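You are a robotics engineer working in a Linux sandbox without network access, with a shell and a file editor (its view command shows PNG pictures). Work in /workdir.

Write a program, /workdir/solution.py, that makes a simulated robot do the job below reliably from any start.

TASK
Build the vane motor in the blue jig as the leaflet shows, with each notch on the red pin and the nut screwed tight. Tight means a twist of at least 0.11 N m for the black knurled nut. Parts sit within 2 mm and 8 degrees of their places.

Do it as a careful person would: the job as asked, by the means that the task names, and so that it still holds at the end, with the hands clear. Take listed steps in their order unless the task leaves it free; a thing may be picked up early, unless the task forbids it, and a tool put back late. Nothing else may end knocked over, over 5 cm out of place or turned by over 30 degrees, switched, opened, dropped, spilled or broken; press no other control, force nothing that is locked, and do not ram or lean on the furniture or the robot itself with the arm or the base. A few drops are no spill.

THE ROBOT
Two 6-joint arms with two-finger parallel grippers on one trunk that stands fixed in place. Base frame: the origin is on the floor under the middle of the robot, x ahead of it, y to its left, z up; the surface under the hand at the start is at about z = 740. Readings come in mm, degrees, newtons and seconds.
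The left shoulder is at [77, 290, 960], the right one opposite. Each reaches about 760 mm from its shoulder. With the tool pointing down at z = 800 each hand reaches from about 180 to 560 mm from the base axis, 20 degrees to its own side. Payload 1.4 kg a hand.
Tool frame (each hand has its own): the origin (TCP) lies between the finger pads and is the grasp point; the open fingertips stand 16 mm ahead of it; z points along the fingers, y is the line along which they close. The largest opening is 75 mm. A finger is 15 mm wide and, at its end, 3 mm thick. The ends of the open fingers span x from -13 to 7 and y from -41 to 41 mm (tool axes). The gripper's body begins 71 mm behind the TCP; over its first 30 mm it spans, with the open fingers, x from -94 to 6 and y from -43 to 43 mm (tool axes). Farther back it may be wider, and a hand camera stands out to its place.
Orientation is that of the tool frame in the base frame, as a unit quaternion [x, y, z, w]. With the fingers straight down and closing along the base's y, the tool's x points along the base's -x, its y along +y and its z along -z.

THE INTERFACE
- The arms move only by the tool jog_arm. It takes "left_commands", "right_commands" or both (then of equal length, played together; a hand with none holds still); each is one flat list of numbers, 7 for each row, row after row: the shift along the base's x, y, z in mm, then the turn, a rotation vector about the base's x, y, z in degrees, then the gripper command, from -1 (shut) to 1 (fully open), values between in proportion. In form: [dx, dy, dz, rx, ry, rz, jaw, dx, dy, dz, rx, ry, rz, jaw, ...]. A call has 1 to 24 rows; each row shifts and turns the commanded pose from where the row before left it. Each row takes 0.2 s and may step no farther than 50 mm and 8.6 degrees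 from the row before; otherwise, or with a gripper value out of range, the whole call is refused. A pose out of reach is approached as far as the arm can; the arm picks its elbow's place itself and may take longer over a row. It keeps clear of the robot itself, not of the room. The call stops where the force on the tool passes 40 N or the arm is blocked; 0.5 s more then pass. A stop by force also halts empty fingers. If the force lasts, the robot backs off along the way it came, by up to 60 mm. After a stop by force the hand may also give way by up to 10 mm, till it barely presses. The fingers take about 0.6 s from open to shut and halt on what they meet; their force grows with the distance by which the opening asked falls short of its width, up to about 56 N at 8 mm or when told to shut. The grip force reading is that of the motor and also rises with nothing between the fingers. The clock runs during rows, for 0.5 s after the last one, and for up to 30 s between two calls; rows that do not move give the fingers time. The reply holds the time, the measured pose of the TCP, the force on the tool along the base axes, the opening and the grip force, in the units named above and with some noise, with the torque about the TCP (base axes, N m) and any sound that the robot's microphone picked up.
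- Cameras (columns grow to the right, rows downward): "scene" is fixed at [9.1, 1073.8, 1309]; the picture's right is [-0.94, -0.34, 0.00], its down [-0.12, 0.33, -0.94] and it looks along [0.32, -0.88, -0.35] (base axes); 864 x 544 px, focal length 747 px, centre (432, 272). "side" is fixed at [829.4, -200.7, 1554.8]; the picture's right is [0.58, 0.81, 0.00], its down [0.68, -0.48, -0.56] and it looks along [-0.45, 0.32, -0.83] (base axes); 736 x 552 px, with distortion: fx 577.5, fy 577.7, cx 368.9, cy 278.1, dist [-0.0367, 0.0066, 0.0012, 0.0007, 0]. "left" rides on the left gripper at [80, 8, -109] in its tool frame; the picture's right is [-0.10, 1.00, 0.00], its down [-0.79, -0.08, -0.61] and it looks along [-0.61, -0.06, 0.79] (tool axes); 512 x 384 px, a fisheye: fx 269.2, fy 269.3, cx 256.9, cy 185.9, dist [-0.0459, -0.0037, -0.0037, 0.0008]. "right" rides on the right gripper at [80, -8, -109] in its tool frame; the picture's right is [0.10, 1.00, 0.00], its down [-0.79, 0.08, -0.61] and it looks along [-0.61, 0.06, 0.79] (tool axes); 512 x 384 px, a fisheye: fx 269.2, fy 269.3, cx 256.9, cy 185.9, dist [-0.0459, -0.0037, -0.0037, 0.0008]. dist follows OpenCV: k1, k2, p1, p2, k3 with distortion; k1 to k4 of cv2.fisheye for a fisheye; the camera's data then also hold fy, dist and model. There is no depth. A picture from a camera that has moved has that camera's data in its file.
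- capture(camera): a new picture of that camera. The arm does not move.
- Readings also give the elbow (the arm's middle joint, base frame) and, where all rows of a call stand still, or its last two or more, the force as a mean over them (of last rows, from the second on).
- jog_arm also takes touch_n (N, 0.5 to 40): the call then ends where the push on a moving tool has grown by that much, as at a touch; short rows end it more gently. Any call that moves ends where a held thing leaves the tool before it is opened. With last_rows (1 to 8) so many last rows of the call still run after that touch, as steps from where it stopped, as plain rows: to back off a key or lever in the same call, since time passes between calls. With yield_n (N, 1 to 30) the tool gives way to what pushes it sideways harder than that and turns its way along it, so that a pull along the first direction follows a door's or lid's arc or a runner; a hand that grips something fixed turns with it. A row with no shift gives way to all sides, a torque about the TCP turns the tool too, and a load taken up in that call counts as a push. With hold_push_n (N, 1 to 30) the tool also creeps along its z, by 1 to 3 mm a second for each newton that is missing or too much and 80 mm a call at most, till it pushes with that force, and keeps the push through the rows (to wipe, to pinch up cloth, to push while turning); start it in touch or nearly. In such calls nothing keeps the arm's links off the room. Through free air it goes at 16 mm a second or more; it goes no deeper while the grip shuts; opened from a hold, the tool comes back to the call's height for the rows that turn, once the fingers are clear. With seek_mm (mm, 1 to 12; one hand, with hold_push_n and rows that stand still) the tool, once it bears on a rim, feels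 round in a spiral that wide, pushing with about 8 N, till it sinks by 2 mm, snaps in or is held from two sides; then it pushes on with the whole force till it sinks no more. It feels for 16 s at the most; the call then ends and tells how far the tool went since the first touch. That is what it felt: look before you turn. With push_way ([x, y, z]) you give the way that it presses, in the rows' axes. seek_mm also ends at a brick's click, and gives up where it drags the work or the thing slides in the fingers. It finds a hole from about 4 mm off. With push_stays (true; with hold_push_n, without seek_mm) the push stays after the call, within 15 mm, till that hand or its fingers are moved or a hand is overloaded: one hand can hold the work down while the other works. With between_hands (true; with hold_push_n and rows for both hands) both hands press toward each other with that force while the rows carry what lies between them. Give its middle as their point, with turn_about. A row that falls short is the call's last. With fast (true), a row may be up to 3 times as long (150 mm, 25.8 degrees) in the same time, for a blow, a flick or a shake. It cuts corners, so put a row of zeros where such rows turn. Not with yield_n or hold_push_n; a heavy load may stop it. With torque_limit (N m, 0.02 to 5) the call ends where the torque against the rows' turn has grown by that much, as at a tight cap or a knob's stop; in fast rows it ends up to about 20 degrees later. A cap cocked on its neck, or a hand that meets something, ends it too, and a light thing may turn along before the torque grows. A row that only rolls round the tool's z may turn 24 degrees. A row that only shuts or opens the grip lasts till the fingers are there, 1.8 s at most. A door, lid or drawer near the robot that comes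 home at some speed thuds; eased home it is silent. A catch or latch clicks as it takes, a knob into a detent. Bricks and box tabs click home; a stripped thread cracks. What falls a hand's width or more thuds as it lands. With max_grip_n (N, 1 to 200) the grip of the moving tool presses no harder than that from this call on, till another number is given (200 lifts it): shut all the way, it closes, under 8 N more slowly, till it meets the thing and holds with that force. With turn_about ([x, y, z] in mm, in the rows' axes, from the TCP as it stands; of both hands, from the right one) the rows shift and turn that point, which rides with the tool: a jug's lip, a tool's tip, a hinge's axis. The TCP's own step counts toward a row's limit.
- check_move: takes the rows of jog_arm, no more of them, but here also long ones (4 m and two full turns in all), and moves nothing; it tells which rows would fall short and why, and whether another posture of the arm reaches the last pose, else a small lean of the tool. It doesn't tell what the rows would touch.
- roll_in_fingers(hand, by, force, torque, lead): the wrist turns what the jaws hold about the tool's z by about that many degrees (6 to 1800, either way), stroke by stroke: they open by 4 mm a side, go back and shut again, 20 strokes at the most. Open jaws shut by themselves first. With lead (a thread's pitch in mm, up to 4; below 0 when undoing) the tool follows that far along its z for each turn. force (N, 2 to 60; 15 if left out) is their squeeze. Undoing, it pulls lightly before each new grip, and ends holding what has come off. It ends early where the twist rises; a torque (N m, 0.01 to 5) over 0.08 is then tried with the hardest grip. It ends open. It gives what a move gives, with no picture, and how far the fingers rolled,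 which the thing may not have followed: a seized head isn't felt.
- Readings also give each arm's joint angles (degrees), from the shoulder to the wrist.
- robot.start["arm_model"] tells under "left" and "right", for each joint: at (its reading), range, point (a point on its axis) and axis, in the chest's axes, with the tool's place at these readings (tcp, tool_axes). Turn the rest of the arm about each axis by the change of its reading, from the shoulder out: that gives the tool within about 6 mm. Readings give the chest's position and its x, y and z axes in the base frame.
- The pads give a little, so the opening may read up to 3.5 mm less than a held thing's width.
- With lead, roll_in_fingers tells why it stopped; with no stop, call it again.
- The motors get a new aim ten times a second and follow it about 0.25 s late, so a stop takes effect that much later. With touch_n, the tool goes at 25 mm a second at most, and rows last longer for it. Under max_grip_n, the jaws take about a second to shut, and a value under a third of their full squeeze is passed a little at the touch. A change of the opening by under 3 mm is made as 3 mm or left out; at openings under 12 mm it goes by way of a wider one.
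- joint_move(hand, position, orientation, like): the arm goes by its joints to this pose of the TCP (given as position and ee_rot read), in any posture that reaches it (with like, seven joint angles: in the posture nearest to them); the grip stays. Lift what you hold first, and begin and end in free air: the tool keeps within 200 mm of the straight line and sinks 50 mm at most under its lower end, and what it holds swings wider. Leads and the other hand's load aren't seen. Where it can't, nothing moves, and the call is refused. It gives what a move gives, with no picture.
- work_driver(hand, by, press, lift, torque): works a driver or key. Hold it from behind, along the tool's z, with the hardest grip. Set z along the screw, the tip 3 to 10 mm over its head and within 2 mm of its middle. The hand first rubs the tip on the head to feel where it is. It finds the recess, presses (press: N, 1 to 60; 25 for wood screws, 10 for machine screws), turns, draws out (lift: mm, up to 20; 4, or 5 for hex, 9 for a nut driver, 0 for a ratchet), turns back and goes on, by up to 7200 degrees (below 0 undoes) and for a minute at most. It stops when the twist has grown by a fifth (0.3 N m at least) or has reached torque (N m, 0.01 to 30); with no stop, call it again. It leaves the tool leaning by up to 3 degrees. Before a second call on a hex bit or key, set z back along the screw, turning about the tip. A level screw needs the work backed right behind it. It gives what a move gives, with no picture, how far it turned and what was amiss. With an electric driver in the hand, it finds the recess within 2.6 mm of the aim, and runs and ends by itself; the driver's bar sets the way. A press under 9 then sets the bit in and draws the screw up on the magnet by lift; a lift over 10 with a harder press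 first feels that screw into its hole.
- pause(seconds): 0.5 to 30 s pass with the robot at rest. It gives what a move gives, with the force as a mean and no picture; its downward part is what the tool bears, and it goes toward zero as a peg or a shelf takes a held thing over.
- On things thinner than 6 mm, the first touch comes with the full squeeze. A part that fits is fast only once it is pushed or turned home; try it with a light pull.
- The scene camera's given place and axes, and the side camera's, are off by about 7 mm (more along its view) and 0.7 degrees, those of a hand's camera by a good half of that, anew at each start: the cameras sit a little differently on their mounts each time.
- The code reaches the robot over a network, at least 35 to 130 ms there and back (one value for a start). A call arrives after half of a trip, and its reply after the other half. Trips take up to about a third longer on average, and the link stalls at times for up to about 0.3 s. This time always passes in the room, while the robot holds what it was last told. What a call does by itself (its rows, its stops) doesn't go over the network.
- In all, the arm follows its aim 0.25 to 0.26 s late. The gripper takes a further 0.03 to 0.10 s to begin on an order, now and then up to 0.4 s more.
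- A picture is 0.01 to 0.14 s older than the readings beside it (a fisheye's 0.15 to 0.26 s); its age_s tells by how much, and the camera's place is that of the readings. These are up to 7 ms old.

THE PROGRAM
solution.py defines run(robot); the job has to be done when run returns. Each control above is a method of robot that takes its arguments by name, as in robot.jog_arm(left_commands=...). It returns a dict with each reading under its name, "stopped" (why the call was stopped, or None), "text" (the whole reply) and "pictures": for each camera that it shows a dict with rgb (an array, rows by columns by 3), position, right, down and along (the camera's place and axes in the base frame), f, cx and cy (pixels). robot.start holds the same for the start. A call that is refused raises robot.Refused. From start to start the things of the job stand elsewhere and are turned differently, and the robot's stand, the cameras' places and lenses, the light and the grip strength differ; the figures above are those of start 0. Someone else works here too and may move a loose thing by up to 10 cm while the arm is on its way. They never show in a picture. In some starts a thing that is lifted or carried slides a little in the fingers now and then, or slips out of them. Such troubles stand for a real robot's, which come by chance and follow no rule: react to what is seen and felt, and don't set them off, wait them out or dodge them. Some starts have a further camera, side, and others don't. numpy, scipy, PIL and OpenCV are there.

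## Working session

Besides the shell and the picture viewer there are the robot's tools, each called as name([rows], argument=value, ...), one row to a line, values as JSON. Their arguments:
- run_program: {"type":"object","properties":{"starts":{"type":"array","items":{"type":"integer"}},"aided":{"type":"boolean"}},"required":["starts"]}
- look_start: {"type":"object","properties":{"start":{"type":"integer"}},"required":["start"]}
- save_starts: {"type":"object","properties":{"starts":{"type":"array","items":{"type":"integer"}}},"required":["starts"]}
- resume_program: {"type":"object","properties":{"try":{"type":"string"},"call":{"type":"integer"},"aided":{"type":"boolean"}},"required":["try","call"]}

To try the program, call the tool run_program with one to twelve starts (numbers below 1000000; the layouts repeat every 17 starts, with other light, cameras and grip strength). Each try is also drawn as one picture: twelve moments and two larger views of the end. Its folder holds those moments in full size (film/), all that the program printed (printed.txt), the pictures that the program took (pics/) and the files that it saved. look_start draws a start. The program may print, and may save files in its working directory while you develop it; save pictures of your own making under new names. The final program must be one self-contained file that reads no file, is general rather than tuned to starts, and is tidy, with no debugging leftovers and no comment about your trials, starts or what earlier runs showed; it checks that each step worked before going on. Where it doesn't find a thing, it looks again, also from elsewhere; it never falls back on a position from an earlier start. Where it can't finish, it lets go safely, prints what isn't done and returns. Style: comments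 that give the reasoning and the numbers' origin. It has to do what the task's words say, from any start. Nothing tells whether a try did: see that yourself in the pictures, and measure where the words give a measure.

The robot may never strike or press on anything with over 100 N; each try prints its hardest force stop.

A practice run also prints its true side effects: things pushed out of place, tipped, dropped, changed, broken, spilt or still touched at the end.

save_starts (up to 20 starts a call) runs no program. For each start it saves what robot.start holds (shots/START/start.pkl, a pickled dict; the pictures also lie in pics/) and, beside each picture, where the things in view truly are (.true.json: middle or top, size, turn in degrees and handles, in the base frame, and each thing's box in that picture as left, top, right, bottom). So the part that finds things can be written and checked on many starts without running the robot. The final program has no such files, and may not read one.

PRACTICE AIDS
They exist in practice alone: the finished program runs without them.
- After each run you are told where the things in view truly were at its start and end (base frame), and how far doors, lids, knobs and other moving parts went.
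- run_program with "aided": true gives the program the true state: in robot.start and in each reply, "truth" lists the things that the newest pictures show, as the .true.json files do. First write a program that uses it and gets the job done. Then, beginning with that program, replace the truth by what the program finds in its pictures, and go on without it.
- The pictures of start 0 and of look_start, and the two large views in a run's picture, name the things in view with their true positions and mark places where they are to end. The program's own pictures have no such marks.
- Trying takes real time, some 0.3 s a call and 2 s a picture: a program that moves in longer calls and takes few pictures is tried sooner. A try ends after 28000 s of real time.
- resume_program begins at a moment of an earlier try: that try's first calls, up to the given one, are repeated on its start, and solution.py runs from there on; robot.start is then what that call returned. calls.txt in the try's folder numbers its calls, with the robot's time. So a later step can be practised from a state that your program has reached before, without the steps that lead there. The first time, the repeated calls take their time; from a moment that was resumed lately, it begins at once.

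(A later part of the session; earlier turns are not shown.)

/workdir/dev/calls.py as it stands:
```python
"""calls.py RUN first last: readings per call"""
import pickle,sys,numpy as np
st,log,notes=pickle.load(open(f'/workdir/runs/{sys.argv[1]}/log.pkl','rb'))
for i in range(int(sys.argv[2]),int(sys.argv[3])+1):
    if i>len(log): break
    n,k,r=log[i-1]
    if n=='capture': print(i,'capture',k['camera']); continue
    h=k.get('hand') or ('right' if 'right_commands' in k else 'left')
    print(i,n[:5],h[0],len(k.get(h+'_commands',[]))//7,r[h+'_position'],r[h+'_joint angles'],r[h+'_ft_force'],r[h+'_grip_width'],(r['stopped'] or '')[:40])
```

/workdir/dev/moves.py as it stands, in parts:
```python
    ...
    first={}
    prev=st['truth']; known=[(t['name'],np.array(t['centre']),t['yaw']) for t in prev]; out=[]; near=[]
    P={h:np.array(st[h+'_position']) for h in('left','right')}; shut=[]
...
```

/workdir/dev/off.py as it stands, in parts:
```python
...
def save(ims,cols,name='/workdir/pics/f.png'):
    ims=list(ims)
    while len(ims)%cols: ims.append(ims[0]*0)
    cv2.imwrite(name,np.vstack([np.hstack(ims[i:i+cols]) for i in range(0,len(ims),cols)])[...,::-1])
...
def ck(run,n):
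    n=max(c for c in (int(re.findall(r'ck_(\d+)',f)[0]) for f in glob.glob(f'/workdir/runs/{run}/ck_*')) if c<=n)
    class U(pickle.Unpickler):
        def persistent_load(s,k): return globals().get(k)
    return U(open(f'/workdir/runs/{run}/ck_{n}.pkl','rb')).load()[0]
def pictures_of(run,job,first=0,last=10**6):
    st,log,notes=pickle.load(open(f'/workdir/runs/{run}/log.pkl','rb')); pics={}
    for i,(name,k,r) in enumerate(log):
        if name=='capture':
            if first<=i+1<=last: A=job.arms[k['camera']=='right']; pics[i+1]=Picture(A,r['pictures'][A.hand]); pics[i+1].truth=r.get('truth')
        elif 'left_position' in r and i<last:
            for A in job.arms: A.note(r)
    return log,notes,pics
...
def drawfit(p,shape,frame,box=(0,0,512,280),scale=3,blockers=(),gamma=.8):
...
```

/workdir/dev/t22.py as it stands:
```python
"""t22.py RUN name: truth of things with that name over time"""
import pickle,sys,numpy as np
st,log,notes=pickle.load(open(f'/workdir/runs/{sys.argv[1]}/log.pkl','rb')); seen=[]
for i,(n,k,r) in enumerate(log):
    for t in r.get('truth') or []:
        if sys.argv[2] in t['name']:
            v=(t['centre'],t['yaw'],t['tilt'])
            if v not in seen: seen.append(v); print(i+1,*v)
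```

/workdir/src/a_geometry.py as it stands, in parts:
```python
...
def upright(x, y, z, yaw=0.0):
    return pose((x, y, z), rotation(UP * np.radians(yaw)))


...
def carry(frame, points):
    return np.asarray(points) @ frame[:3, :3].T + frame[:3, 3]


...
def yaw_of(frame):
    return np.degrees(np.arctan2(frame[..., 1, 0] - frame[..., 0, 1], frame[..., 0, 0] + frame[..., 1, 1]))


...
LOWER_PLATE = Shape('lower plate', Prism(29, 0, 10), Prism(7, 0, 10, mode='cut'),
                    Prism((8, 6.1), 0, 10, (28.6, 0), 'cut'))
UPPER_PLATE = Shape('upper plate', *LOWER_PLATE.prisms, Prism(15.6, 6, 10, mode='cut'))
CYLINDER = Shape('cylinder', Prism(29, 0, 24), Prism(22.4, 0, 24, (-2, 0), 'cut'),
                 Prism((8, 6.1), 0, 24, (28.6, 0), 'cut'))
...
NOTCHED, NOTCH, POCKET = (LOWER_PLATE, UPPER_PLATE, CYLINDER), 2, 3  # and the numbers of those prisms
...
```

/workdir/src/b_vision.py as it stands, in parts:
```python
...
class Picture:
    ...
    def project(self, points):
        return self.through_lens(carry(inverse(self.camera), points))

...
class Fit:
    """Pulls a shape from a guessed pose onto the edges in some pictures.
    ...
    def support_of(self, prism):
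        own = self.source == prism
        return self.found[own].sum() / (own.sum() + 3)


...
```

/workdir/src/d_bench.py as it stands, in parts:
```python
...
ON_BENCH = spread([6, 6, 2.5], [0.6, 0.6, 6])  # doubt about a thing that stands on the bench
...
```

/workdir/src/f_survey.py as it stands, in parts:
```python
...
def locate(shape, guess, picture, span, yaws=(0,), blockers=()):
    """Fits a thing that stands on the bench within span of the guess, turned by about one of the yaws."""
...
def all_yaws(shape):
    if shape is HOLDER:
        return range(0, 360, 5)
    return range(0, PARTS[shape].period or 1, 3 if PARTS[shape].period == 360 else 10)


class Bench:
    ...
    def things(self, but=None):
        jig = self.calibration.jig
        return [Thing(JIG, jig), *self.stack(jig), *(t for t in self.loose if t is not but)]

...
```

```bash
cd /workdir && sed -i "s/t\['yaw'\]/t.get('yaw')/g" dev/moves.py; awk '/== nut/{f=1} f' runs/030_start178/trace.txt | grep -v '   jig' | sed "s/np.float64//g" | cut -c1-150 | head -75; python3 dev/t22.py 030_start178 nut; python3 dev/t22.py 030_start178 rotor | tail -4
```

```text
== nut call 243 left (0, 1.0) cost 0.1 at [ 305. -104.] to [444. 110. 819.] yaws [-168, -77]
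   check nut 78 0.73 [-0.9 -5.4  2.7 -0.  -0.  -0. ] z 742.7 notch 0.67
   check nut 108 0.68 [-1.1 -0.6  1.4 -0.   0.1  0. ] z 744.1 notch 0.38
   felt 104 0.67 [-0.  -0.2  0.6 -0.   0.   0. ] level 744.7 [-1.9, 4.2, 5.3]
   at [-0.9  4.   4.1] [-0.3 -0.3  0. ]
   at [0.2 1.3 1. ] [-0.  -0.1 -0.2]
   gripped 25.0 51.2
   held 80 0.79 [-0.3  0.1 -0.2  0.1 -0.8 -0. ] total [-0.9  0.1  2.9  0.1 -0.8 -0.1] anew
   held 80 0.62 [-0.1  0.  -0.1  0.1 -0.1 -0. ] total [-1.   0.1  2.8  0.1 -0.9 -0.1] 
   held 80 0.58 [-2.9  0.1  3.2  0.4 -1.  -0.2] total [-3.8  0.2  6.1  0.5 -1.8 -0.3] anew
  over 5 [-3.8 -2.1  7.4  0.3  1.1  0.2] [0. 0.] askew 
   held 79 0.57 [ 0.1  0.1  0.1  0.1 -0.3 -0. ] total [-3.7  0.2  6.1  0.6 -2.1 -0.3] 
  over 5 [ 0.8 -1.7 10.7 -0.2  0.7  0.2] [0. 0.]  
  peck [-1.3  0.8  1.1  1.   0.8 -0.5] [-3.1, 1.9, 2.7]
  lower [-2.3  0.7  1.7 -0.3  0.2 -0.3] [4.6, -3.3, 4.1]
   held 79 0.65 [-0.1 -0.  -0.1  0.3 -1.  -0.1] total [-3.9  0.1  6.   0.7 -2.7 -0.4] 
  placed 100 0.48 [-0.4 -0.1  2.2 -0.3 -0.7 -0. ] []
  placed 97 0.35 [ 0.   0.   3.9 -0.2  0.1 -0. ] []
  placed 111 0.41 [ 0.1  0.4  3.6 -0.1  0.7  0. ] []
  placed 94 0.4 [-0.2 -0.5 -0.6  0.2 -0.4 -0. ] []
!! the nut does not lie home
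== nut call 277 left (0, 1.0) cost 0.1 at [444. 107.] to [444. 110. 819.] yaws [-137, -137]
   check holder 337 0.97 [-1.4 -3.9  1.9  0.2 -0.2 -0.8] z 740.7 notch 0.91
   check nut 91 0.69 [ 8.7  6.9 -2.5  0.1 -0.2 -0. ] z 817.6 notch 0.56
   check nut 106 0.74 [ 2.4  3.5 -1.5  0.1 -0.1 -0. ] z 816.1 notch 0.62
   at [ 0.6 -0.1 -1.3] [-0.1 -0.1 -0.3]
   gripped 0.0 29.1
!! the fingers shut without the nut
    nut [332.5 235. ] 0.56 [((0.6), 0), ((0.62), 0)] 0.67
    nut [610.  91.] 0.27 [((0.43), 0), ((0.43), 0)] 0.2
    nut [229. 295.] 0.23 [((0.45), 0), ((0.48), 0)] 0.2
== nut call 292 left (0, 1.0) cost 0.1 at [329. 235.] to [444. 110. 819.] yaws [-107, -107]
   check nut 76 0.65 [-2.5  7.3 -0.1  0.  -0.  -0. ] z 739.9 notch 0.21
   check nut 107 0.63 [-0.2  0.2 -1.9  0.   0.  -0. ] z 738.0 notch 0.05
   felt 106 0.44 [ 0.5  1.2  1.8 -0.   0.  -0. ] level 739.7 [-4.7, 0.0, 15.5]
   at [ 0.8 -1.  -1.2] [-0.   0.  -0.2]
   gripped 25.5 51.3
   held 73 0.58 [-1.   0.1 -0.6  0.1  0.8 -0.1] total [ 0.7  0.1 -1.5  0.1  0.8 -0.4] anew
   held 69 0.64 [-0.2 -0.  -0.1 -0.2  1.   0.1] total [ 0.5  0.1 -1.6 -0.   1.8 -0.3] 
   held 68 0.6 [-0.9 -0.2  1.9 -0.4  1.5  0.2] total [-0.2 -0.   0.4 -0.2  2.3 -0.2] anew
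  over 5 [-3.   1.   8.2 -0.4 -0.1 -0. ] [0. 0.]  
  peck [ 0.7  1.3 -0.  -0.1 -1.5 -0.1] [-1.9, 1.1, 1.4]
   held 68 0.66 [ 0.1 -0.1  0.1 -0.2  0.4  0.1] total [-0.2 -0.2  0.5 -0.4  2.7 -0.1] 
  placed 111 0.42 [-0.4  0.2  1.9 -0.  -1.  -0. ] [([450.0, 99.0, 819.0], 154.0, 180)]
  placed 95 0.31 [ 0.3 -0.2  3.9  0.8  0.2 -0. ] [([450.0, 99.0, 819.0], 154.0, 180)]
  placed 112 0.41 [ 0.3 -0.3  4.8  1.3  2.1 -0. ] [([450.0, 99.0, 819.0], 154.0, 180)]
  placed 94 0.37 [ 0.2 -0.   0.1 -0.7  0.4  0. ] [([450.0, 99.0, 819.0], 154.0, 180)]
!! the nut does not lie home
== nut call 319 left (0, 1.0) cost 0.1 at [443. 111.] to [444. 110. 819.] yaws [-137, -137]
   check holder 333 0.96 [-0.3 -0.6 -0.4  0.4  0.1 -0.3] z 740.3 notch 0.91
   check nut 99 0.74 [ 4.3 -0.5 -4.5  0.1  0.   0. ] z 814.7 notch 0.33
   check nut 107 0.69 [ 0.7  2.3 -1.6  0.   0.  -0. ] z 813.1 notch 0.24
   at [-0.4 -0.  -1. ] [-0.1  0.2 -0.1]
   gripped 25.2 50.8
   held 73 0.67 [-0.4  0.2 -0.3  0.1  0.4 -0. ] total [-0.3  0.2 -0.9 -0.1  0.7 -0.2] anew
   held 57 0.53 [ 0.6 -0.  -0.1 -0.1  6.7  0. ] total [ 0.3  0.2 -1.  -0.2  7.4 -0.1] anew
   held 61 0.67 [-2.6  0.   3.4  0.1 -1.2 -0. ] total [-2.3  0.2  2.4 -0.1  6.1 -0.2] anew
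  over 5 [-4.   3.   8.1  0.9  0.5 -0. ] [0. 0.] askew 
   held 61 0.58 [-0.   0.  -0.  -0.  -0.4  0. ] total [-2.4  0.3  2.4 -0.1  5.7 -0.2] 
  over 5 [-0.3 -0.  11.1  0.3  0.4 -0. ] [0. 0.]  
  peck [-0.4  0.5  2.8  0.9  0.1 -0.1] [-4.3, 1.5, 2.2]
  lower [-1.5 -0.1  3.7  0.   0.3 -0.2] [6.2, -3.3, 3.7]
   held 58 0.62 [ 0.2 -0.1  0.2 -0.2  1.6  0.1] total [-2.1  0.2  2.6 -0.3  7.7 -0.1] 
  over 5 [-0.5 -0.6  2.9 -1.6 -0.9  0. ] [0.25 0.25] askew 
   held 58 0.59 [ 0.2 -0.1  0.2 -0.2  1.4  0.1] total [-2.1  0.1  2.5 -0.3  7.6 -0.1] 
  over 5 [-2.6  0.6  9.2  0.1  0.3 -0.2] [0.25 0.25]  
  peck [ 0.   0.6  0.9  0.4 -0.9 -0.2] [-0.9, 0.1, 1.4]
  lower [ 0.7 -0.1 -5.7 -0.1 -0.  -0.1] [4.6, -2.0, -1.1]
   held 60 0.63 [-2.3 -0.2  3.6 -0.4  1.1  0.2] total [-4.7  0.   6.  -0.5  7.3  0. ] anew
  placed 95 0.35 [ 0.2 -0.3  0.3  0.9 -0.  -0. ] [([449.0, 100.0, 819.0], 153.0, 180)]
  placed 91 0.52 [ 0.3  0.9 -1.3 -1.9  0.6  0. ] [([449.0, 100.0, 819.0], 153.0, 180)]
== spanner call 348 left (0, 1.0) cost 0 sweep 200
  nut 110 0.45 5.2 hand [2.9 1.2 6.2 0.  0.1 0.1] [(819.0, 153.0)]
!! the fingers shut without the nut
  nut 111 0.34 4.7 hand [ 1.2  2.3  4.2  0.4 -0.4 -0.1] [(819.0, 165.0)]
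1 [307.0, -111.0, 748.0] 176.0 0
256 [307.0, -114.0, 749.0] 176.0 1
258 [450.0, 100.0, 845.0] -94.0 1
260 [451.0, 100.0, 839.0] -94.0 2
262 [452.0, 103.0, 850.0] -93.0 3
263 [450.0, 104.0, 841.0] -94.0 2
265 [449.0, 103.0, 832.0] -94.0 1
266 [449.0, 103.0, 832.0] -94.0 2
302 [335.0, 234.0, 748.0] 156.0 179
304 [448.0, 104.0, 849.0] 157.0 179
306 [449.0, 98.0, 839.0] 157.0 178
308 [449.0, 101.0, 831.0] 157.0 179
310 [450.0, 99.0, 819.0] 154.0 180
326 [450.0, 100.0, 819.0] 154.0 180
328 [446.0, 100.0, 844.0] 154.0 180
330 [446.0, 96.0, 837.0] 154.0 173
332 [449.0, 99.0, 847.0] 154.0 174
333 [449.0, 99.0, 840.0] 154.0 174
335 [449.0, 99.0, 832.0] 153.0 177
338 [449.0, 96.0, 850.0] 153.0 176
339 [448.0, 97.0, 839.0] 153.0 176
341 [449.0, 100.0, 831.0] 153.0 179
342 [449.0, 100.0, 823.0] 153.0 179
344 [449.0, 100.0, 819.0] 153.0 180
356 [450.0, 100.0, 819.0] 165.0 180
362 [450.0, 100.0, 819.0] 166.0 180
374 [449.0, 100.0, 819.0] 164.0 180
380 [449.0, 100.0, 819.0] 164.0 179
89 [450.0, 100.0, 792.0] 90.0 1
90 [450.0, 100.0, 786.0] 90.0 1
92 [450.0, 100.0, 786.0] 90.0 0
154 [450.0, 100.0, 786.0] 89.0 0
```

```bash
cd /workdir && cat dev/off.py; cat dev/t25.py
```

```text
import pickle,time,sys,glob,re
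for f in sorted(glob.glob('/workdir/src/*.py')): exec(compile(open(f).read(),f,'exec'))
np.set_printoptions(precision=2,suppress=True,linewidth=200)
def load(run):
    st,log,notes=pickle.load(open(f'/workdir/runs/{run}/log.pkl','rb'))
    class R: start=st
    arms=[Arm(R,h) for h in('left','right')]; pics=[]
    for i,(name,k,r) in enumerate(log):
        if name=='capture':
            A=arms[k['camera']=='right']; p=Picture(A,r['pictures'][A.hand]); p.call=i+1; pics.append(p)
        elif 'left_position' in r:
            for A in arms: A.note(r)
    return st,log,notes,arms,pics
def draw(p,items,centre=None,half=90,scale=4,gamma=.7):
    if centre is None: x0,y0,x1,y1=0,0,512,280
    else:
        u=p.project(np.array(centre,float)[None])[0]; x0=int(np.clip(u[0]-half,0,512-2*half)); y0=int(np.clip(u[1]-half,0,384-2*half)); x1,y1=x0+2*half,y0+2*half
    im=cv2.resize(((p.rgb[y0:y1,x0:x1]/255)**gamma*255).astype(np.uint8),None,fx=scale,fy=scale,interpolation=cv2.INTER_CUBIC)
    for k,(sh,fr,*bl) in enumerate(items):
        P=usable_edges(sh,fr,p,bl[0] if bl else ())[0]
        for u in p.project(carry(fr,P))[::2]: cv2.circle(im,tuple(int(v) for v in np.round((u-[x0,y0]+.5)*scale-.5)),1,[(255,0,255),(0,255,0),(255,255,0)][k%3],-1)
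    return im
def save(ims,cols,name='/workdir/pics/f.png'):
    ims=list(ims)
    while len(ims)%cols: ims.append(ims[0]*0)
    cv2.imwrite(name,np.vstack([np.hstack(ims[i:i+cols]) for i in range(0,len(ims),cols)])[...,::-1])
import io
def ck(run,n):
    n=max(c for c in (int(re.findall(r'ck_(\d+)',f)[0]) for f in glob.glob(f'/workdir/runs/{run}/ck_*')) if c<=n)
    class U(pickle.Unpickler):
        def persistent_load(s,k): return globals().get(k)
    return U(open(f'/workdir/runs/{run}/ck_{n}.pkl','rb')).load()[0]
def pictures_of(run,job,first=0,last=10**6):
    st,log,notes=pickle.load(open(f'/workdir/runs/{run}/log.pkl','rb')); pics={}
    for i,(name,k,r) in enumerate(log):
        if name=='capture':
            if first<=i+1<=last: A=job.arms[k['camera']=='right']; pics[i+1]=Picture(A,r['pictures'][A.hand]); pics[i+1].truth=r.get('truth')
        elif 'left_position' in r and i<last:
            for A in job.arms: A.note(r)
    return log,notes,pics
def scatter(x,y,title,xr,yr,c=None,size=(400,330)):
    im=np.full((size[1],size[0],3),255,np.uint8); P=lambda a,b:(int((a-xr[0])/(xr[1]-xr[0])*size[0]),int((yr[1]-b)/(yr[1]-yr[0])*size[1]))
    for v in np.arange(np.ceil(xr[0]),xr[1]): cv2.line(im,P(v,yr[0]),P(v,yr[1]),(220,)*3 if v else (120,)*3)
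    for v in np.arange(np.ceil(yr[0]*2)/2,yr[1],.5): cv2.line(im,P(xr[0],v),P(xr[1],v),(220,)*3 if v else (120,)*3)
    for i,(a,b) in enumerate(zip(x,y)):
        t=0.5 if c is None else float(np.clip(c[i],0,1)); cv2.circle(im,P(a,b),2,(int(255*t),int(160*(1-abs(2*t-1))),int(255*(1-t))),-1)
    cv2.putText(im,title,(4,14),0,.5,(0,0,0),1); cv2.rectangle(im,(0,0),(size[0]-1,size[1]-1),(0,0,0)); return im
SURVEYS={s:glob.glob(f'/workdir/runs/01[56]_start{102+s}')[0].split('/')[-1] for s in range(17)}
def things_of(truths):
    T={}
    for tr in truths:
        for t in (tr or []): T[(t['name'],round(t['centre'][0]/6),round(t['centre'][1]/6))]=t
    out=[]
    for (n,*_),t in T.items():
        c=t['centre']
        sh={'ball bearing':BEARING,'black knurled nut':NUT,'bronze end plate':LOWER_PLATE if t.get('tilt',0)>90 else UPPER_PLATE,'dark motor cylinder':CYLINDER,'slotted rotor':ROTOR,'fibre vane':VANE,'nylon parts holder':HOLDER}.get(n)
        if sh and not any(o.shape is sh and np.hypot(*(o.frame[:2,3]-c[:2]))<5 for o in out): out.append(Thing(sh,upright(c[0],c[1],744 if sh is VANE else 740,t['yaw']+(-90 if sh is HOLDER else 180))))
    return out
def surveyed(s):
    run=SURVEYS[s]; st,log,notes=pickle.load(open(f'/workdir/runs/{run}/log.pkl','rb')); job=ck(run,len(log)); b=job.bench
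    b.holder=b.loose[0]; P=np.concatenate([carry(t.frame,t.shape.points) for t in b.things()]); b.corners=np.array([P.min(0),P.max(0)])
    for t in b.loose:
        if not hasattr(t,'slot'): t.slot=None
        t.balked=[]
    for a in job.arms: a.bend=29
    b.edge=b.calibration.jig[1,3]+178; job.spanner=None; job.failures=0
    return job
def drawfit(p,shape,frame,box=(0,0,512,280),scale=3,blockers=(),gamma=.8):
    x0,y0,x1,y1=box
    im=cv2.resize(((p.rgb[y0:y1,x0:x1]/255)**gamma*255).astype(np.uint8),None,fx=scale,fy=scale,interpolation=cv2.INTER_CUBIC)
    P,T,S=usable_edges(shape,frame,p,blockers); px,n,_=p.across(carry(frame,P),T@frame[:3,:3].T); off,st=p.nearest_edges(px,n,3)
    c=lambda u:tuple(int(v) for v in np.round((u-[x0,y0]+.5)*scale-.5))
    for u,nn,o,s in zip(px,n,off,st):
        if s>0: cv2.line(im,c(u),c(u+nn*o*3),(0,0,255),1)
        cv2.circle(im,c(u),1,(0,200,0) if s>0 and abs(o)<.8 else (255,0,255),-1)
    return im
"""t25.py RUN CK call..: crops round the tips with jig and held model"""
exec(open('/workdir/dev/off.py').read())
run=sys.argv[1]; job=ck(run,int(sys.argv[2])); calls=[int(c) for c in sys.argv[3:]]; log,notes,pics=pictures_of(run,job,min(calls),max(calls)+3); h=job.hand
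ims=[]
for c in calls:
    c=min(k for k in pics if k>=c); p=pics[c]; N=[n for n in notes if n[1]==c and n[0] in('held','jig')]; items=[]
    for n in N:
        if n[0]=='held': items.append((h.shape,p.camera@n[4 if h.shape is VANE else 3]))
        else:
            J=p.camera@n[3]; items.append((JIG,J,job.bench.stack(J)))
            if job.bench.built: t=job.bench.stack(J)[2 if h.shape is VANE else -1]; items.append((t.shape,t.frame))
    im=draw(p,items,carry(p.tool,[0,0,22]),64,4); cv2.putText(im,str(c),(5,20),0,.7,(255,255,0),2); ims.append(im)
    print(c,[(t['name'][:8],t['centre'],t['yaw'],t['tilt']) for t in p.truth or [] if t['name'].split()[-1] in h.shape.name and t['centre'][2]>770])
save(ims,3)
```

```bash
cd /workdir && awk '/== lower plate/{f++} f==1' runs/030_start169/trace.txt | grep -v '   jig' | sed "s/np.float64//g" | cut -c1-130 | head -32;  python3 dev/t22.py 030_start169 plate | sed -n 3,16p | tr '\n' ';'; echo; echo 180; awk '/== bearing/{f++} f==1' runs/030_start180/trace.txt | grep -v '   jig' | sed "s/np.float64//g" | cut -c1-130 | head -62; python3 dev/t22.py 030_start180 plate | sed -n 3,22p | tr '\n' ';'
```

```text
== lower plate call 73 left (0, 1.0) cost 0.1 at [231. 236.] to [376. 162. 764.] yaws [-87, -88]
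   check lower plate 133 0.94 [-1.2 -1.1  0.4 -0.  -0.  -6. ] z 740.4 notch 0.57
   check lower plate 195 0.83 [-0.2 -0.8  1.5 -0.1 -0.1 -2.3] z 741.9 notch 0.35
   at [-0.2 -1.9 -0.5] [ 0.3  0.4 -0.2]
   gripped 57.0 50.6
   held 160 0.82 [-0.7 -0.1 -0.7 -0.2 -0.2  0.1] total [-0.6 -0.1 -0.7 -0.5 -0.4 -0.1] anew
   held 163 0.85 [ 0.1 -0.  -0.1  0.   0.2 -0.7] total [-0.5 -0.1 -0.9 -0.4 -0.2 -0.8] 
   held 161 0.81 [ 0.   0.  -0.   0.1  0.1 -0.2] total [-0.6 -0.1 -0.8 -0.4 -0.2 -0.3] 
  over 43 [-1.5 -0.3 48.2 -0.2  0.2 -0.8] [0. 0.]  
  peck [-0.1  0.1 41.7  0.1 -0.7 -0.1] [-3.5, 1.9, 2.8]
  lower [-0.6 -1.6 32.3 -0.8  0.  -0.2] [0.8, -0.5, 1.7]
  lower [-0.2 -1.7 30.7 -0.8  0.  -0.3] [-2.5, -0.4, 6.3]
  lower [-0.5 -1.6 29.5 -0.7 -0.  -0.3] [-4.0, 1.0, 7.6]
  lower [-0.6 -1.9 29.3 -0.8  0.  -0.4] [-1.5, -1.2, 8.6]
   held 164 0.38 [ 0.7 -0.3  0.3 -0.2 16.  -0.3] total [ 0.1 -0.4 -0.5 -0.7 15.6 -0.4] anew
  over 29.3 [-0.4 -1.9 31.1 -1.1 -0.3 -0.6] [0. 0.]  
  peck [-0.8 -1.2 31.6 -0.9 -0.5 -0.6] [-4.2, 2.5, 4.0]
   held 162 0.3 [ 0.1 -0.3 -0.   0.2 -0.8 -0.1] total [-0.5 -0.4 -0.8 -0.3 -1.1 -0.2] 
  over 29.3 [-0.5 -2.  30.6 -0.8 -0.6 -0.5] [0. 0.]  
  peck [-0.6 -1.9 29.6 -0.9 -0.8 -0.3] [-3.0, 2.1, 3.0]
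   held 161 0.3 [ 0.1 -0.3 -0.  -0.1  0.1  0.1] total [-0.5 -0.4 -0.8 -0.6 -0.2 -0. ] 
  over 29.3 [-0.4 -2.2 29.3 -0.9 -0.7 -0.3] [0. 0.]  
  peck [-1.  -2.3 28.5 -1.  -0.8 -0.3] [-2.5, 1.7, 3.0]
   held 162 0.28 [ 0.1 -0.2  0.  -0.1  0.4 -0.1] total [-0.5 -0.3 -0.7 -0.6  0.  -0.2] 
  over 29.3 [-0.4 -2.3 28.9 -0.9 -0.8 -0.3] [0. 0.]  
  peck [-0.3 -2.4 27.8 -0.7 -1.2 -0.6] [-2.8, 2.1, 1.8]
  lower [ 0.8 -3.2 16.5 -0.8 -0.4 -0.5] [0.1, -0.6, 0.3]
  lower [-0.2 -3.1 12.7 -0.8 -0.4 -0.6] [0.9, -0.8, 6.2]
  lower [ 0.5 -3.1 12.1 -0.8 -0.4 -0.5] [-0.5, -0.6, 8.5]
   held 161 0.35 [ 0.3 -0.2  0.2  0.2  0.7 -0.1] total [-0.3 -0.3 -0.5 -0.3  0.4 -0.2] 
  over 12.1 [ 0.1 -2.5 12.9 -0.7 -0.  -0.7] [0. 0.]  
  peck [ 0.  -2.3 13.7 -0.7 -0.1 -0.8] [-3.0, 1.1, 4.2]
80 [255.0, 227.0, 745.0] -89.0 180;82 [403.0, 145.0, 831.0] -82.0 179;84 [400.0, 149.0, 817.0] -83.0 179;86 [400.0, 151.0, 812.0] -82.0 177;87 [402.0, 151.0, 801.0] -82.0 160;89 [402.0, 151.0, 800.0] -82.0 159;92 [402.0, 151.0, 799.0] -82.0 158;94 [402.0, 151.0, 798.0] -82.0 156;96 [402.0, 151.0, 797.0] -82.0 155;98 [402.0, 151.0, 796.0] -82.0 155;99 [403.0, 151.0, 784.0] -82.0 155;100 [402.0, 151.0, 781.0] -82.0 155;117 [403.0, 151.0, 781.0] -82.0 155;129 [402.0, 151.0, 781.0] -83.0 155;
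180
== bearing call 42 left (36, 4.0) cost 3.6 at [ 370. -234.] to [505.  -0. 761.] yaws [-60, -96]
   drift 1.0 43
   check holder 99 0.95 [ 1.9 -0.7  1.9  0.  -0.3  0.9] z 741.9 notch 0.0
   check bearing 220 0.91 [ 1.3 -2.   2.  -0.2 -0.   0. ] z 742.0 notch 0.94
   check bearing 210 0.85 [-0.4 -1.2  0.6 -0.2  0.2  0. ] z 742.6 notch 0.91
   felt 210 0.82 [-1.   2.6  1.2 -0.  -0.1 -0. ] level 743.8 [-1.7, 5.2, 5.1]
   at [-1.6 -0.3  0.2] [ 0.1  0.1 -0.1]
   gripped 25.9 52.6
   held 166 0.77 [-1.3  0.  -0.8 -0.1  0.8  0.2] total [-2.   0.   0.6 -0.1  0.7  0.2] anew
   held 166 0.94 [-0.2  0.1 -0.1 -0.2 -0.9  0.3] total [-2.1  0.2  0.6 -0.4 -0.2  0.4] 
   held 166 0.77 [-0.1  0.1 -0.  -0.2 -0.9  0.3] total [-2.1  0.1  0.6 -0.4 -0.2  0.5] 
  over 3 [ 0.4  1.3  8.2 -0.3 -0.2  0.3] [0. 0.]  
  peck [ 1.3 -0.2  3.2 -0.7 -0.4 -0.1] [-2.2, 2.1, 3.8]
   held 166 0.77 [-0.2  0.2 -0.2 -0.1 -2.   0.1] total [-2.2  0.2  0.4 -0.2 -1.3  0.3] 
  over 3 [ 1.4  0.1  3.3 -1.7 -0.8  0. ] [0. 0.] askew 
   held 166 0.81 [-0.3  0.1 -0.1  0.  -1.8 -0. ] total [-2.2  0.1  0.5 -0.1 -1.1  0.2] 
  over 3 [ 2.   0.2 11.4 -0.1  0.1 -0. ] [0. 0.]  
  peck [ 0.6 -0.5  2.9 -0.2  0.7  0. ] [1.2, 0.6, 2.7]
   held 165 0.75 [-0.9 -0.   0.3  0.3 -4.6 -0.3] total [-2.8 -0.   0.9  0.1 -3.9 -0.1] anew
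  over 3 [ 0.7 -0.9  3.  -2.7 -0.4  0.2] [-0.25  0.  ] askew 
   held 164 0.82 [ 0.   0.1  0.1 -0.2  0.5  0.3] total [-2.8  0.   0.9 -0.1 -3.4  0.2] 
  over 3 [-0.4 -1.9  8.1  0.5 -0.5 -0.3] [-0.25  0.  ]  
  peck [-0.7  0.6  0.6  1.3  0.  -0. ] [-4.3, 1.7, 2.3]
  lower [ 0.4  1.   0.6 -0.1 -0.2  0.1] [-6.1, 2.8, 0.9]
   held 165 0.74 [ 0.   0.1  0.  -0.1  0.3  0.1] total [-2.8  0.1  0.9  0.1 -3.6 -0. ] 
  placed 160 0.88 [ 0.4 -0.3 -0.2 -0.1  0.  -0. ] [([500.0, 0.0, 765.0], 9.0, 0)]
== lower plate call 78 left (-8, 0.33333333333333337) cost 1.8 at [362. 113.] to [505.  -0. 764.] yaws [81, 78]
   check lower plate 115 0.92 [-0.1  0.  -2.6  0.1 -0.  -4. ] z 737.4 notch 0.57
   check lower plate 176 0.87 [ 0.4 -0.4  1.5 -0.1 -0.   0.8] z 739.0 notch 0.6
   at [-0.1  5.2 -2. ] [ 0.4  0.8 -0.3]
   at [-0.2  4.1 -2.6] [0.2 0.3 0.1]
   at [-0.4  1.4 -0.8] [ 0.2  0.  -0.2]
   gripped 57.4 52.9
   held 157 0.84 [ 1.1 -0.   0.2 -0.2 -0.2  0.5] total [ 0.9 -0.  -0.4 -0.2 -0.1  0.4] anew
!! adrift 91 [ 1.5  0.9 14.5 -0.5 -0.9 -0.1] [ 26.  64.  37.  77.  81. 106.]
   held 157 0.86 [ 0.2 -0.  -0.3  0.2  0.3  0.1] total [ 1.1 -0.1 -0.7  0.   0.3  0.4] 
   held 156 0.84 [ 0.1  0.  -0.3  0.1  0.2  0.2] total [ 1.1 -0.  -0.7 -0.1  0.1  0.6] 
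  over 43 [ 0.5  2.5 46.7  0.9 -0.2 -0.1] [0. 0.]  
  peck [-0.6  0.3 43.4  0.4 -0.   0.1] [4.1, -0.6, 2.1]
   held 156 0.81 [ 0.  -0.  -0.4  0.1 -1.7  0.1] total [ 1.  -0.1 -0.8 -0.  -1.8  0.5] 
  over 43 [-0.6 -0.1 43.8 -0.  -1.6  0.2] [0.5 0. ]  
  peck [ 1.1  1.2 43.6 -0.  -1.9  0.1] [0.1, 0.3, 1.9]
   held 155 0.78 [-0.1 -0.  -0.4  0.3 -1.9 -0.1] total [ 0.9 -0.1 -0.8  0.2 -2.   0.3] 
  over 43 [ 1.   1.1 43.6 -0.2 -2.   0.3] [ 0.5  -0.25] askew 
   drift 0.4 44
   held 154 0.77 [-0.1 -0.  -0.3  0.4 -1.9 -0.2] total [ 0.9 -0.1 -0.7  0.3 -2.   0.1] 
  over 43 [-0.3  2.3 47.3 -0.1 -0.2 -0.1] [ 0.5  -0.25]  
  peck [-0.  -0.4 43.7 -0.7 -0.6  0.1] [-5.8, 3.4, -0.2]
   held 151 0.79 [-0.1 -0.1 -0.5  0.3 -2.2 -0.2] total [ 0.9 -0.1 -0.9  0.2 -2.3  0.2] 
  over 43 [ 0.2 -0.7 44.1 -0.7 -0.8  0.1] [0.  0.5]  
  peck [-0.7  1.2 43.9 -0.4 -0.5 -0. ] [-1.7, 0.7, 1.1]
   held 148 0.73 [ 0.  -0.1 -0.6  0.2 -2.9  0. ] total [ 1.  -0.1 -1.   0.  -3.   0.4] 
  over 43 [-0.7  1.4 44.2 -0.5 -1.3 -0.2] [0.25 0.25]  
  peck [ 0.5  2.4 42.9 -0.4 -1.8  0.2] [-5.9, 3.3, 0.0]
   held 146 0.72 [-0.  -0.1 -0.9  0.6 -3.9  0.2] total [ 0.9 -0.1 -1.3  0.4 -4.   0.6] 
  over 43 [ 1.2  2.  43.3 -0.9 -2.7  0. ] [0.25 0.25] askew 
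   held 146 0.75 [-0.  -0.1 -0.9  0.6 -3.6 -0.2] total [ 0.9 -0.1 -1.3  0.4 -3.7  0.2] 
  over 43 [-2.5  0.4 51.7 -0.1  0.4  0.4] [0.25 0.25]  
  peck [ 0.2  1.  42.9  0.1 -0.8 -0.1] [-2.8, 0.1, 0.8]
   held 127 0.75 [-0.6 -0.1 -0.5  0.3 -7.5 -0. ] total [ 0.4 -0.1 -0.9  0.1 -7.6  0.3] anew
  over 43 [ 1.   0.5 42.6 -0.5 -4.7 -0.2] [0.  0.5] askew 
   held 132 0.74 [-0.1 -0.1 -0.   0.4 -0.8 -0.3] total [ 0.3 -0.2 -0.9  0.5 -8.3  0. ] 
89 [356.0, 114.0, 745.0] -83.0 180;91 [503.0, 3.0, 842.0] -83.0 179;92 [502.0, 4.0, 840.0] -83.0 179;96 [498.0, 0.0, 815.0] -83.0 179;98 [497.0, 0.0, 815.0] -83.0 179;100 [500.0, -1.0, 812.0] -82.0 179;102 [500.0, -1.0, 812.0] -82.0 178;104 [499.0, 0.0, 812.0] -83.0 178;108 [498.0, -1.0, 827.0] -83.0 180;109 [498.0, -1.0, 816.0] -83.0 180;111 [497.0, -1.0, 816.0] -83.0 180;113 [500.0, 0.0, 813.0] -83.0 179;117 [499.0, -1.0, 812.0] -83.0 178;121 [498.0, 1.0, 811.0] -83.0 176;125 [498.0, -4.0, 827.0] -83.0 179;126 [500.0, -3.0, 820.0] -83.0 179;128 [499.0, -3.0, 820.0] -83.0 179;130 [499.0, 0.0, 811.0] -83.0 176;134 [497.0, 1.0, 821.0] -83.0 180;135 [500.0, 0.0, 819.0] -83.0 179;
```

```bash
cd /workdir && cat > dev/slides.py <<'E'
import sys,glob,re,numpy as np
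for run in [r for a in sys.argv[1:] for r in sorted(glob.glob('/workdir/runs/'+a+'*'))]:
    T=open(run+'/trace.txt').read()
    for b in T.split('\n== ')[1:]:
        name=b.split(' call')[0]; call=b.split()[len(name.split())+1]
        if name=='vane': continue
        H=re.findall(r'   held (\d+) (\S+) \[([^\]]*)\] total \[[^\]]*\] ?(anew)?',b)
        for k,(n,s,v,a) in enumerate(H[1:]):
            v=np.array(v.split(),float)
            if a or np.abs(v[:3]).max()>1.5 or np.abs(v[3:]).max()>3:
                print(run[-12:],name,call,'look',k+1,s,'prev',H[k][1],v,'across %.1f along %.1f'%(v[0]*.84+v[2]*.54,-v[0]*.54+v[2]*.84),a)
                break
E
python3 dev/slides.py 025 026 028 029 030
```

```text
025_start119 bearing 34 look 1 0.72 prev 0.7 [-0.6  0.2 -0.4  0.3 -1.3 -0.1] across -0.7 along -0.0 anew
025_start119 bearing 272 look 2 0.73 prev 0.65 [-1.  -0.   1.9 -0.1  1.7  0.1] across 0.2 along 2.1 anew
025_start122 lower plate 52 look 4 0.84 prev 0.83 [ 0.6  0.   2.5  0.4 -1.7 -0.5] across 1.9 along 1.8 anew
025_start122 nut 252 look 3 0.79 prev 0.69 [ 0.   0.1 -0.  -0.1 -1.   0. ] across 0.0 along -0.0 anew
025_start124 nut 245 look 2 0.68 prev 0.68 [-2.6  0.2  3.4  0.1 -0.3 -0. ] across -0.3 along 4.3 anew
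026_start143 bearing 68 look 2 0.83 prev 0.9 [-0.   0.   0.   0.2  1.6 -0.1] across 0.0 along 0.0 anew
026_start143 cylinder 142 look 5 0.42 prev 0.35 [-2.7 -0.  -1.7 -0.5 -0.5  0.1] across -3.2 along 0.0 anew
026_start143 cylinder 207 look 1 0.65 prev 0.51 [ 0.7  1.2  0.1 -1.9  0.9  0.3] across 0.6 along -0.3 anew
026_start149 cylinder 107 look 3 0.76 prev 0.77 [ 1.9  0.1  2.7  0.1  1.7 -0.2] across 3.1 along 1.2 anew
028_start154 bearing 38 look 1 0.85 prev 0.74 [-0.4  0.  -0.3  0.1  0.1 -0. ] across -0.5 along -0.0 anew
028_start154 nut 313 look 1 0.65 prev 0.65 [ 0.8  0.  -0.2  0.   5.4 -0. ] across 0.6 along -0.6 anew
028_start159 cylinder 129 look 1 0.89 prev 0.8 [ 0.5 -0.1  1.7  0.7 -0.4 -0.9] across 1.3 along 1.2 
028_start161 bearing 41 look 2 0.68 prev 0.77 [-0.7 -0.3  2.1 -0.1  0.3  0. ] across 0.5 along 2.1 anew
028_start161 nut 240 look 2 0.65 prev 0.63 [-1.3 -0.1  1.7 -0.1  0.5  0. ] across -0.2 along 2.1 anew
029_start162 bearing 36 look 3 0.71 prev 0.8 [-0.4  0.2 -0.2  0.   0.8 -0. ] across -0.4 along 0.0 anew
029_start162 upper plate 200 look 2 0.81 prev 0.83 [ 1.4 -0.1  1.2  0.1  2.7 -0.7] across 1.8 along 0.3 anew
029_start167 bearing 36 look 2 0.82 prev 0.94 [-0.5  0.1 -0.2  0.6  1.2 -0.4] across -0.5 along 0.1 anew
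029_start167 bearing 227 look 2 0.78 prev 0.62 [-1.2 -0.   1.8  0.2  0.8 -0.2] across -0.0 along 2.2 anew
029_start167 nut 277 look 3 0.78 prev 0.76 [-0.9  0.  -0.1 -0.  -4.7 -0. ] across -0.8 along 0.4 anew
029_start168 bearing 252 look 3 0.69 prev 0.76 [-0.2 -0.  -0.1  1.1  0.4 -0.9] across -0.2 along 0.0 anew
030_start169 bearing 52 look 1 0.82 prev 0.91 [-0.2  0.2 -0.1  0.3  0.5 -0.1] across -0.2 along 0.0 anew
030_start169 lower plate 73 look 3 0.38 prev 0.81 [ 0.7 -0.3  0.3 -0.2 16.  -0.3] across 0.8 along -0.1 anew
030_start170 bearing 34 look 1 0.79 prev 0.77 [-0.4  0.1 -0.2  0.2  0.4 -0.1] across -0.4 along 0.0 anew
030_start170 upper plate 275 look 1 0.8 prev 0.77 [ 1.6 -0.1  1.5  0.2 -0.9 -0.2] across 2.2 along 0.4 
030_start170 bearing 321 look 1 0.68 prev 0.65 [-0.4 -0.4 -0.3 -0.1  0.3  0.1] across -0.5 along -0.0 anew
030_start175 bearing 36 look 2 0.69 prev 0.77 [ 0.1 -0.1  0.1  0.4 -1.2 -0.2] across 0.1 along 0.0 anew
030_start177 rotor 86 look 3 0.75 prev 0.76 [-0.9 -0.3 -0.2  0.6 -1.3 -0.3] across -0.9 along 0.3 anew
030_start178 nut 243 look 2 0.58 prev 0.62 [-2.9  0.1  3.2  0.4 -1.  -0.2] across -0.7 along 4.3 anew
030_start178 nut 292 look 2 0.6 prev 0.64 [-0.9 -0.2  1.9 -0.4  1.5  0.2] across 0.3 along 2.1 anew
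030_start178 nut 319 look 1 0.53 prev 0.67 [ 0.6 -0.  -0.1 -0.1  6.7  0. ] across 0.5 along -0.4 anew
030_start180 bearing 42 look 5 0.75 prev 0.81 [-0.9 -0.   0.3  0.3 -4.6 -0.3] across -0.6 along 0.7 anew
030_start180 lower plate 78 look 8 0.72 prev 0.73 [-0.  -0.1 -0.9  0.6 -3.9  0.2] across -0.5 along -0.8 
030_start180 bearing 417 look 1 0.68 prev 0.8 [-2.2  0.2  3.7 -0.1 -1.3  0.1] across 0.2 along 4.3 anew
030_start180 nut 447 look 4 0.61 prev 0.57 [ 1.1 -0.1  0.3 -0.1  5.   0. ] across 1.1 along -0.3 anew
030_start182 bearing 36 look 2 0.76 prev 0.88 [-0.3  0.  -0.2  0.5  0.1 -0.2] across -0.4 along -0.0 anew
```

```bash
cd /workdir && cat > dev/t30.py <<'E'
"""t30.py name RUN:CK:call,call ...: crops of a loose thing with the fit"""
exec(open('/workdir/dev/off.py').read())
ims=[]; shape={'l':LOWER_PLATE,'u':UPPER_PLATE,'c':CYLINDER}[sys.argv[1]]
for a in sys.argv[2:]:
    run,c0,calls=a.split(':'); calls=[int(c) for c in calls.split(',')]; job=ck(run,int(c0)); log,notes,pics=pictures_of(run,job,min(calls),max(calls)+4)
    th=[t for t in job.bench.loose if t.shape is shape][0]
    for c in calls:
        c=min(k for k in pics if k>=c); p=pics[c]; y0=yaw_of(th.frame)
        fit=locate(shape,th.frame,p,16,all_yaws(shape),job.bench.things(th))
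        print(c,'before',round(y0,1),'fit',round(yaw_of(fit.frame),1),round(fit.support,2),round(fit.support_of(NOTCH),2),[(round(yaw_of(f.frame)),round(f.support,2),round(f.support_of(NOTCH),2),(f.source==NOTCH).sum()) for f in [Fit(shape,fit.frame@upright(0,0,0,d),[p],ON_BENCH) for d in(-8,-4,4,8)]])
        u=p.project(carry(fit.frame,[[22,0,8]]))[0].astype(int); x0,y0=np.clip(u-25,0,[460,330])
        ims+=[drawfit(p,shape,fit.frame,(x0,y0,x0+50,y0+50),6),cv2.resize(p.rgb[y0:y0+50,x0:x0+50].astype(np.uint8),None,fx=6,fy=6,interpolation=cv2.INTER_CUBIC)]
save(ims,4)
E
python3 dev/t30.py l 030_start169:73:75,77 030_start180:78:80,83 | sed 's/np.float64//g; s/np.int64//g'; python3 dev/calls.py 030_start180 79 88 | cut -c1-40
```

```text
76 before 93.0 fit 87.0 0.94 0.57 [(79, (0.92), (0.0), (0)), (83, (0.93), (0.43), (4)), (91, (0.93), (0.57), (4)), (95, (0.93), (0.0), (0))]
78 before 93.0 fit 93.0 0.9 0.79 [(80, (0.85), (0.59), (26)), (93, (0.89), (0.79), (11)), (93, (0.89), (0.77), (10)), (100, (0.86), (0.57), (11))]
81 before 93.0 fit 89.0 0.92 0.57 [(83, (0.92), (0.43), (4)), (84, (0.93), (0.43), (4)), (96, (0.92), (0.57), (4)), (97, (0.92), (0.57), (4))]
83 before 93.0 fit 97.6 0.87 0.7 [(90, (0.87), (0.6), (7)), (94, (0.85), (0.6), (7)), (103, (0.84), (0.4), (7)), (107, (0.83), (0.5), (7))]
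79 jog_a l 24 [367.5, 100.3, 866.1] [21.
80 jog_a l 7 [358.4, 117.9, 856.5] [20.3
81 capture left
82 jog_a l 9 [354.7, 119.3, 773.3] [20.2
83 capture left
84 jog_a l 5 [353.2, 118.7, 756.9] [20.4
85 jog_a l 5 [360.7, 117.2, 770.6] [20.2
86 jog_a l 5 [354.3, 118.3, 756.2] [20.4
87 jog_a l 5 [359.6, 117.4, 768.9] [20.2
88 jog_a l 5 [356.9, 117.5, 758.0] [20.4
```

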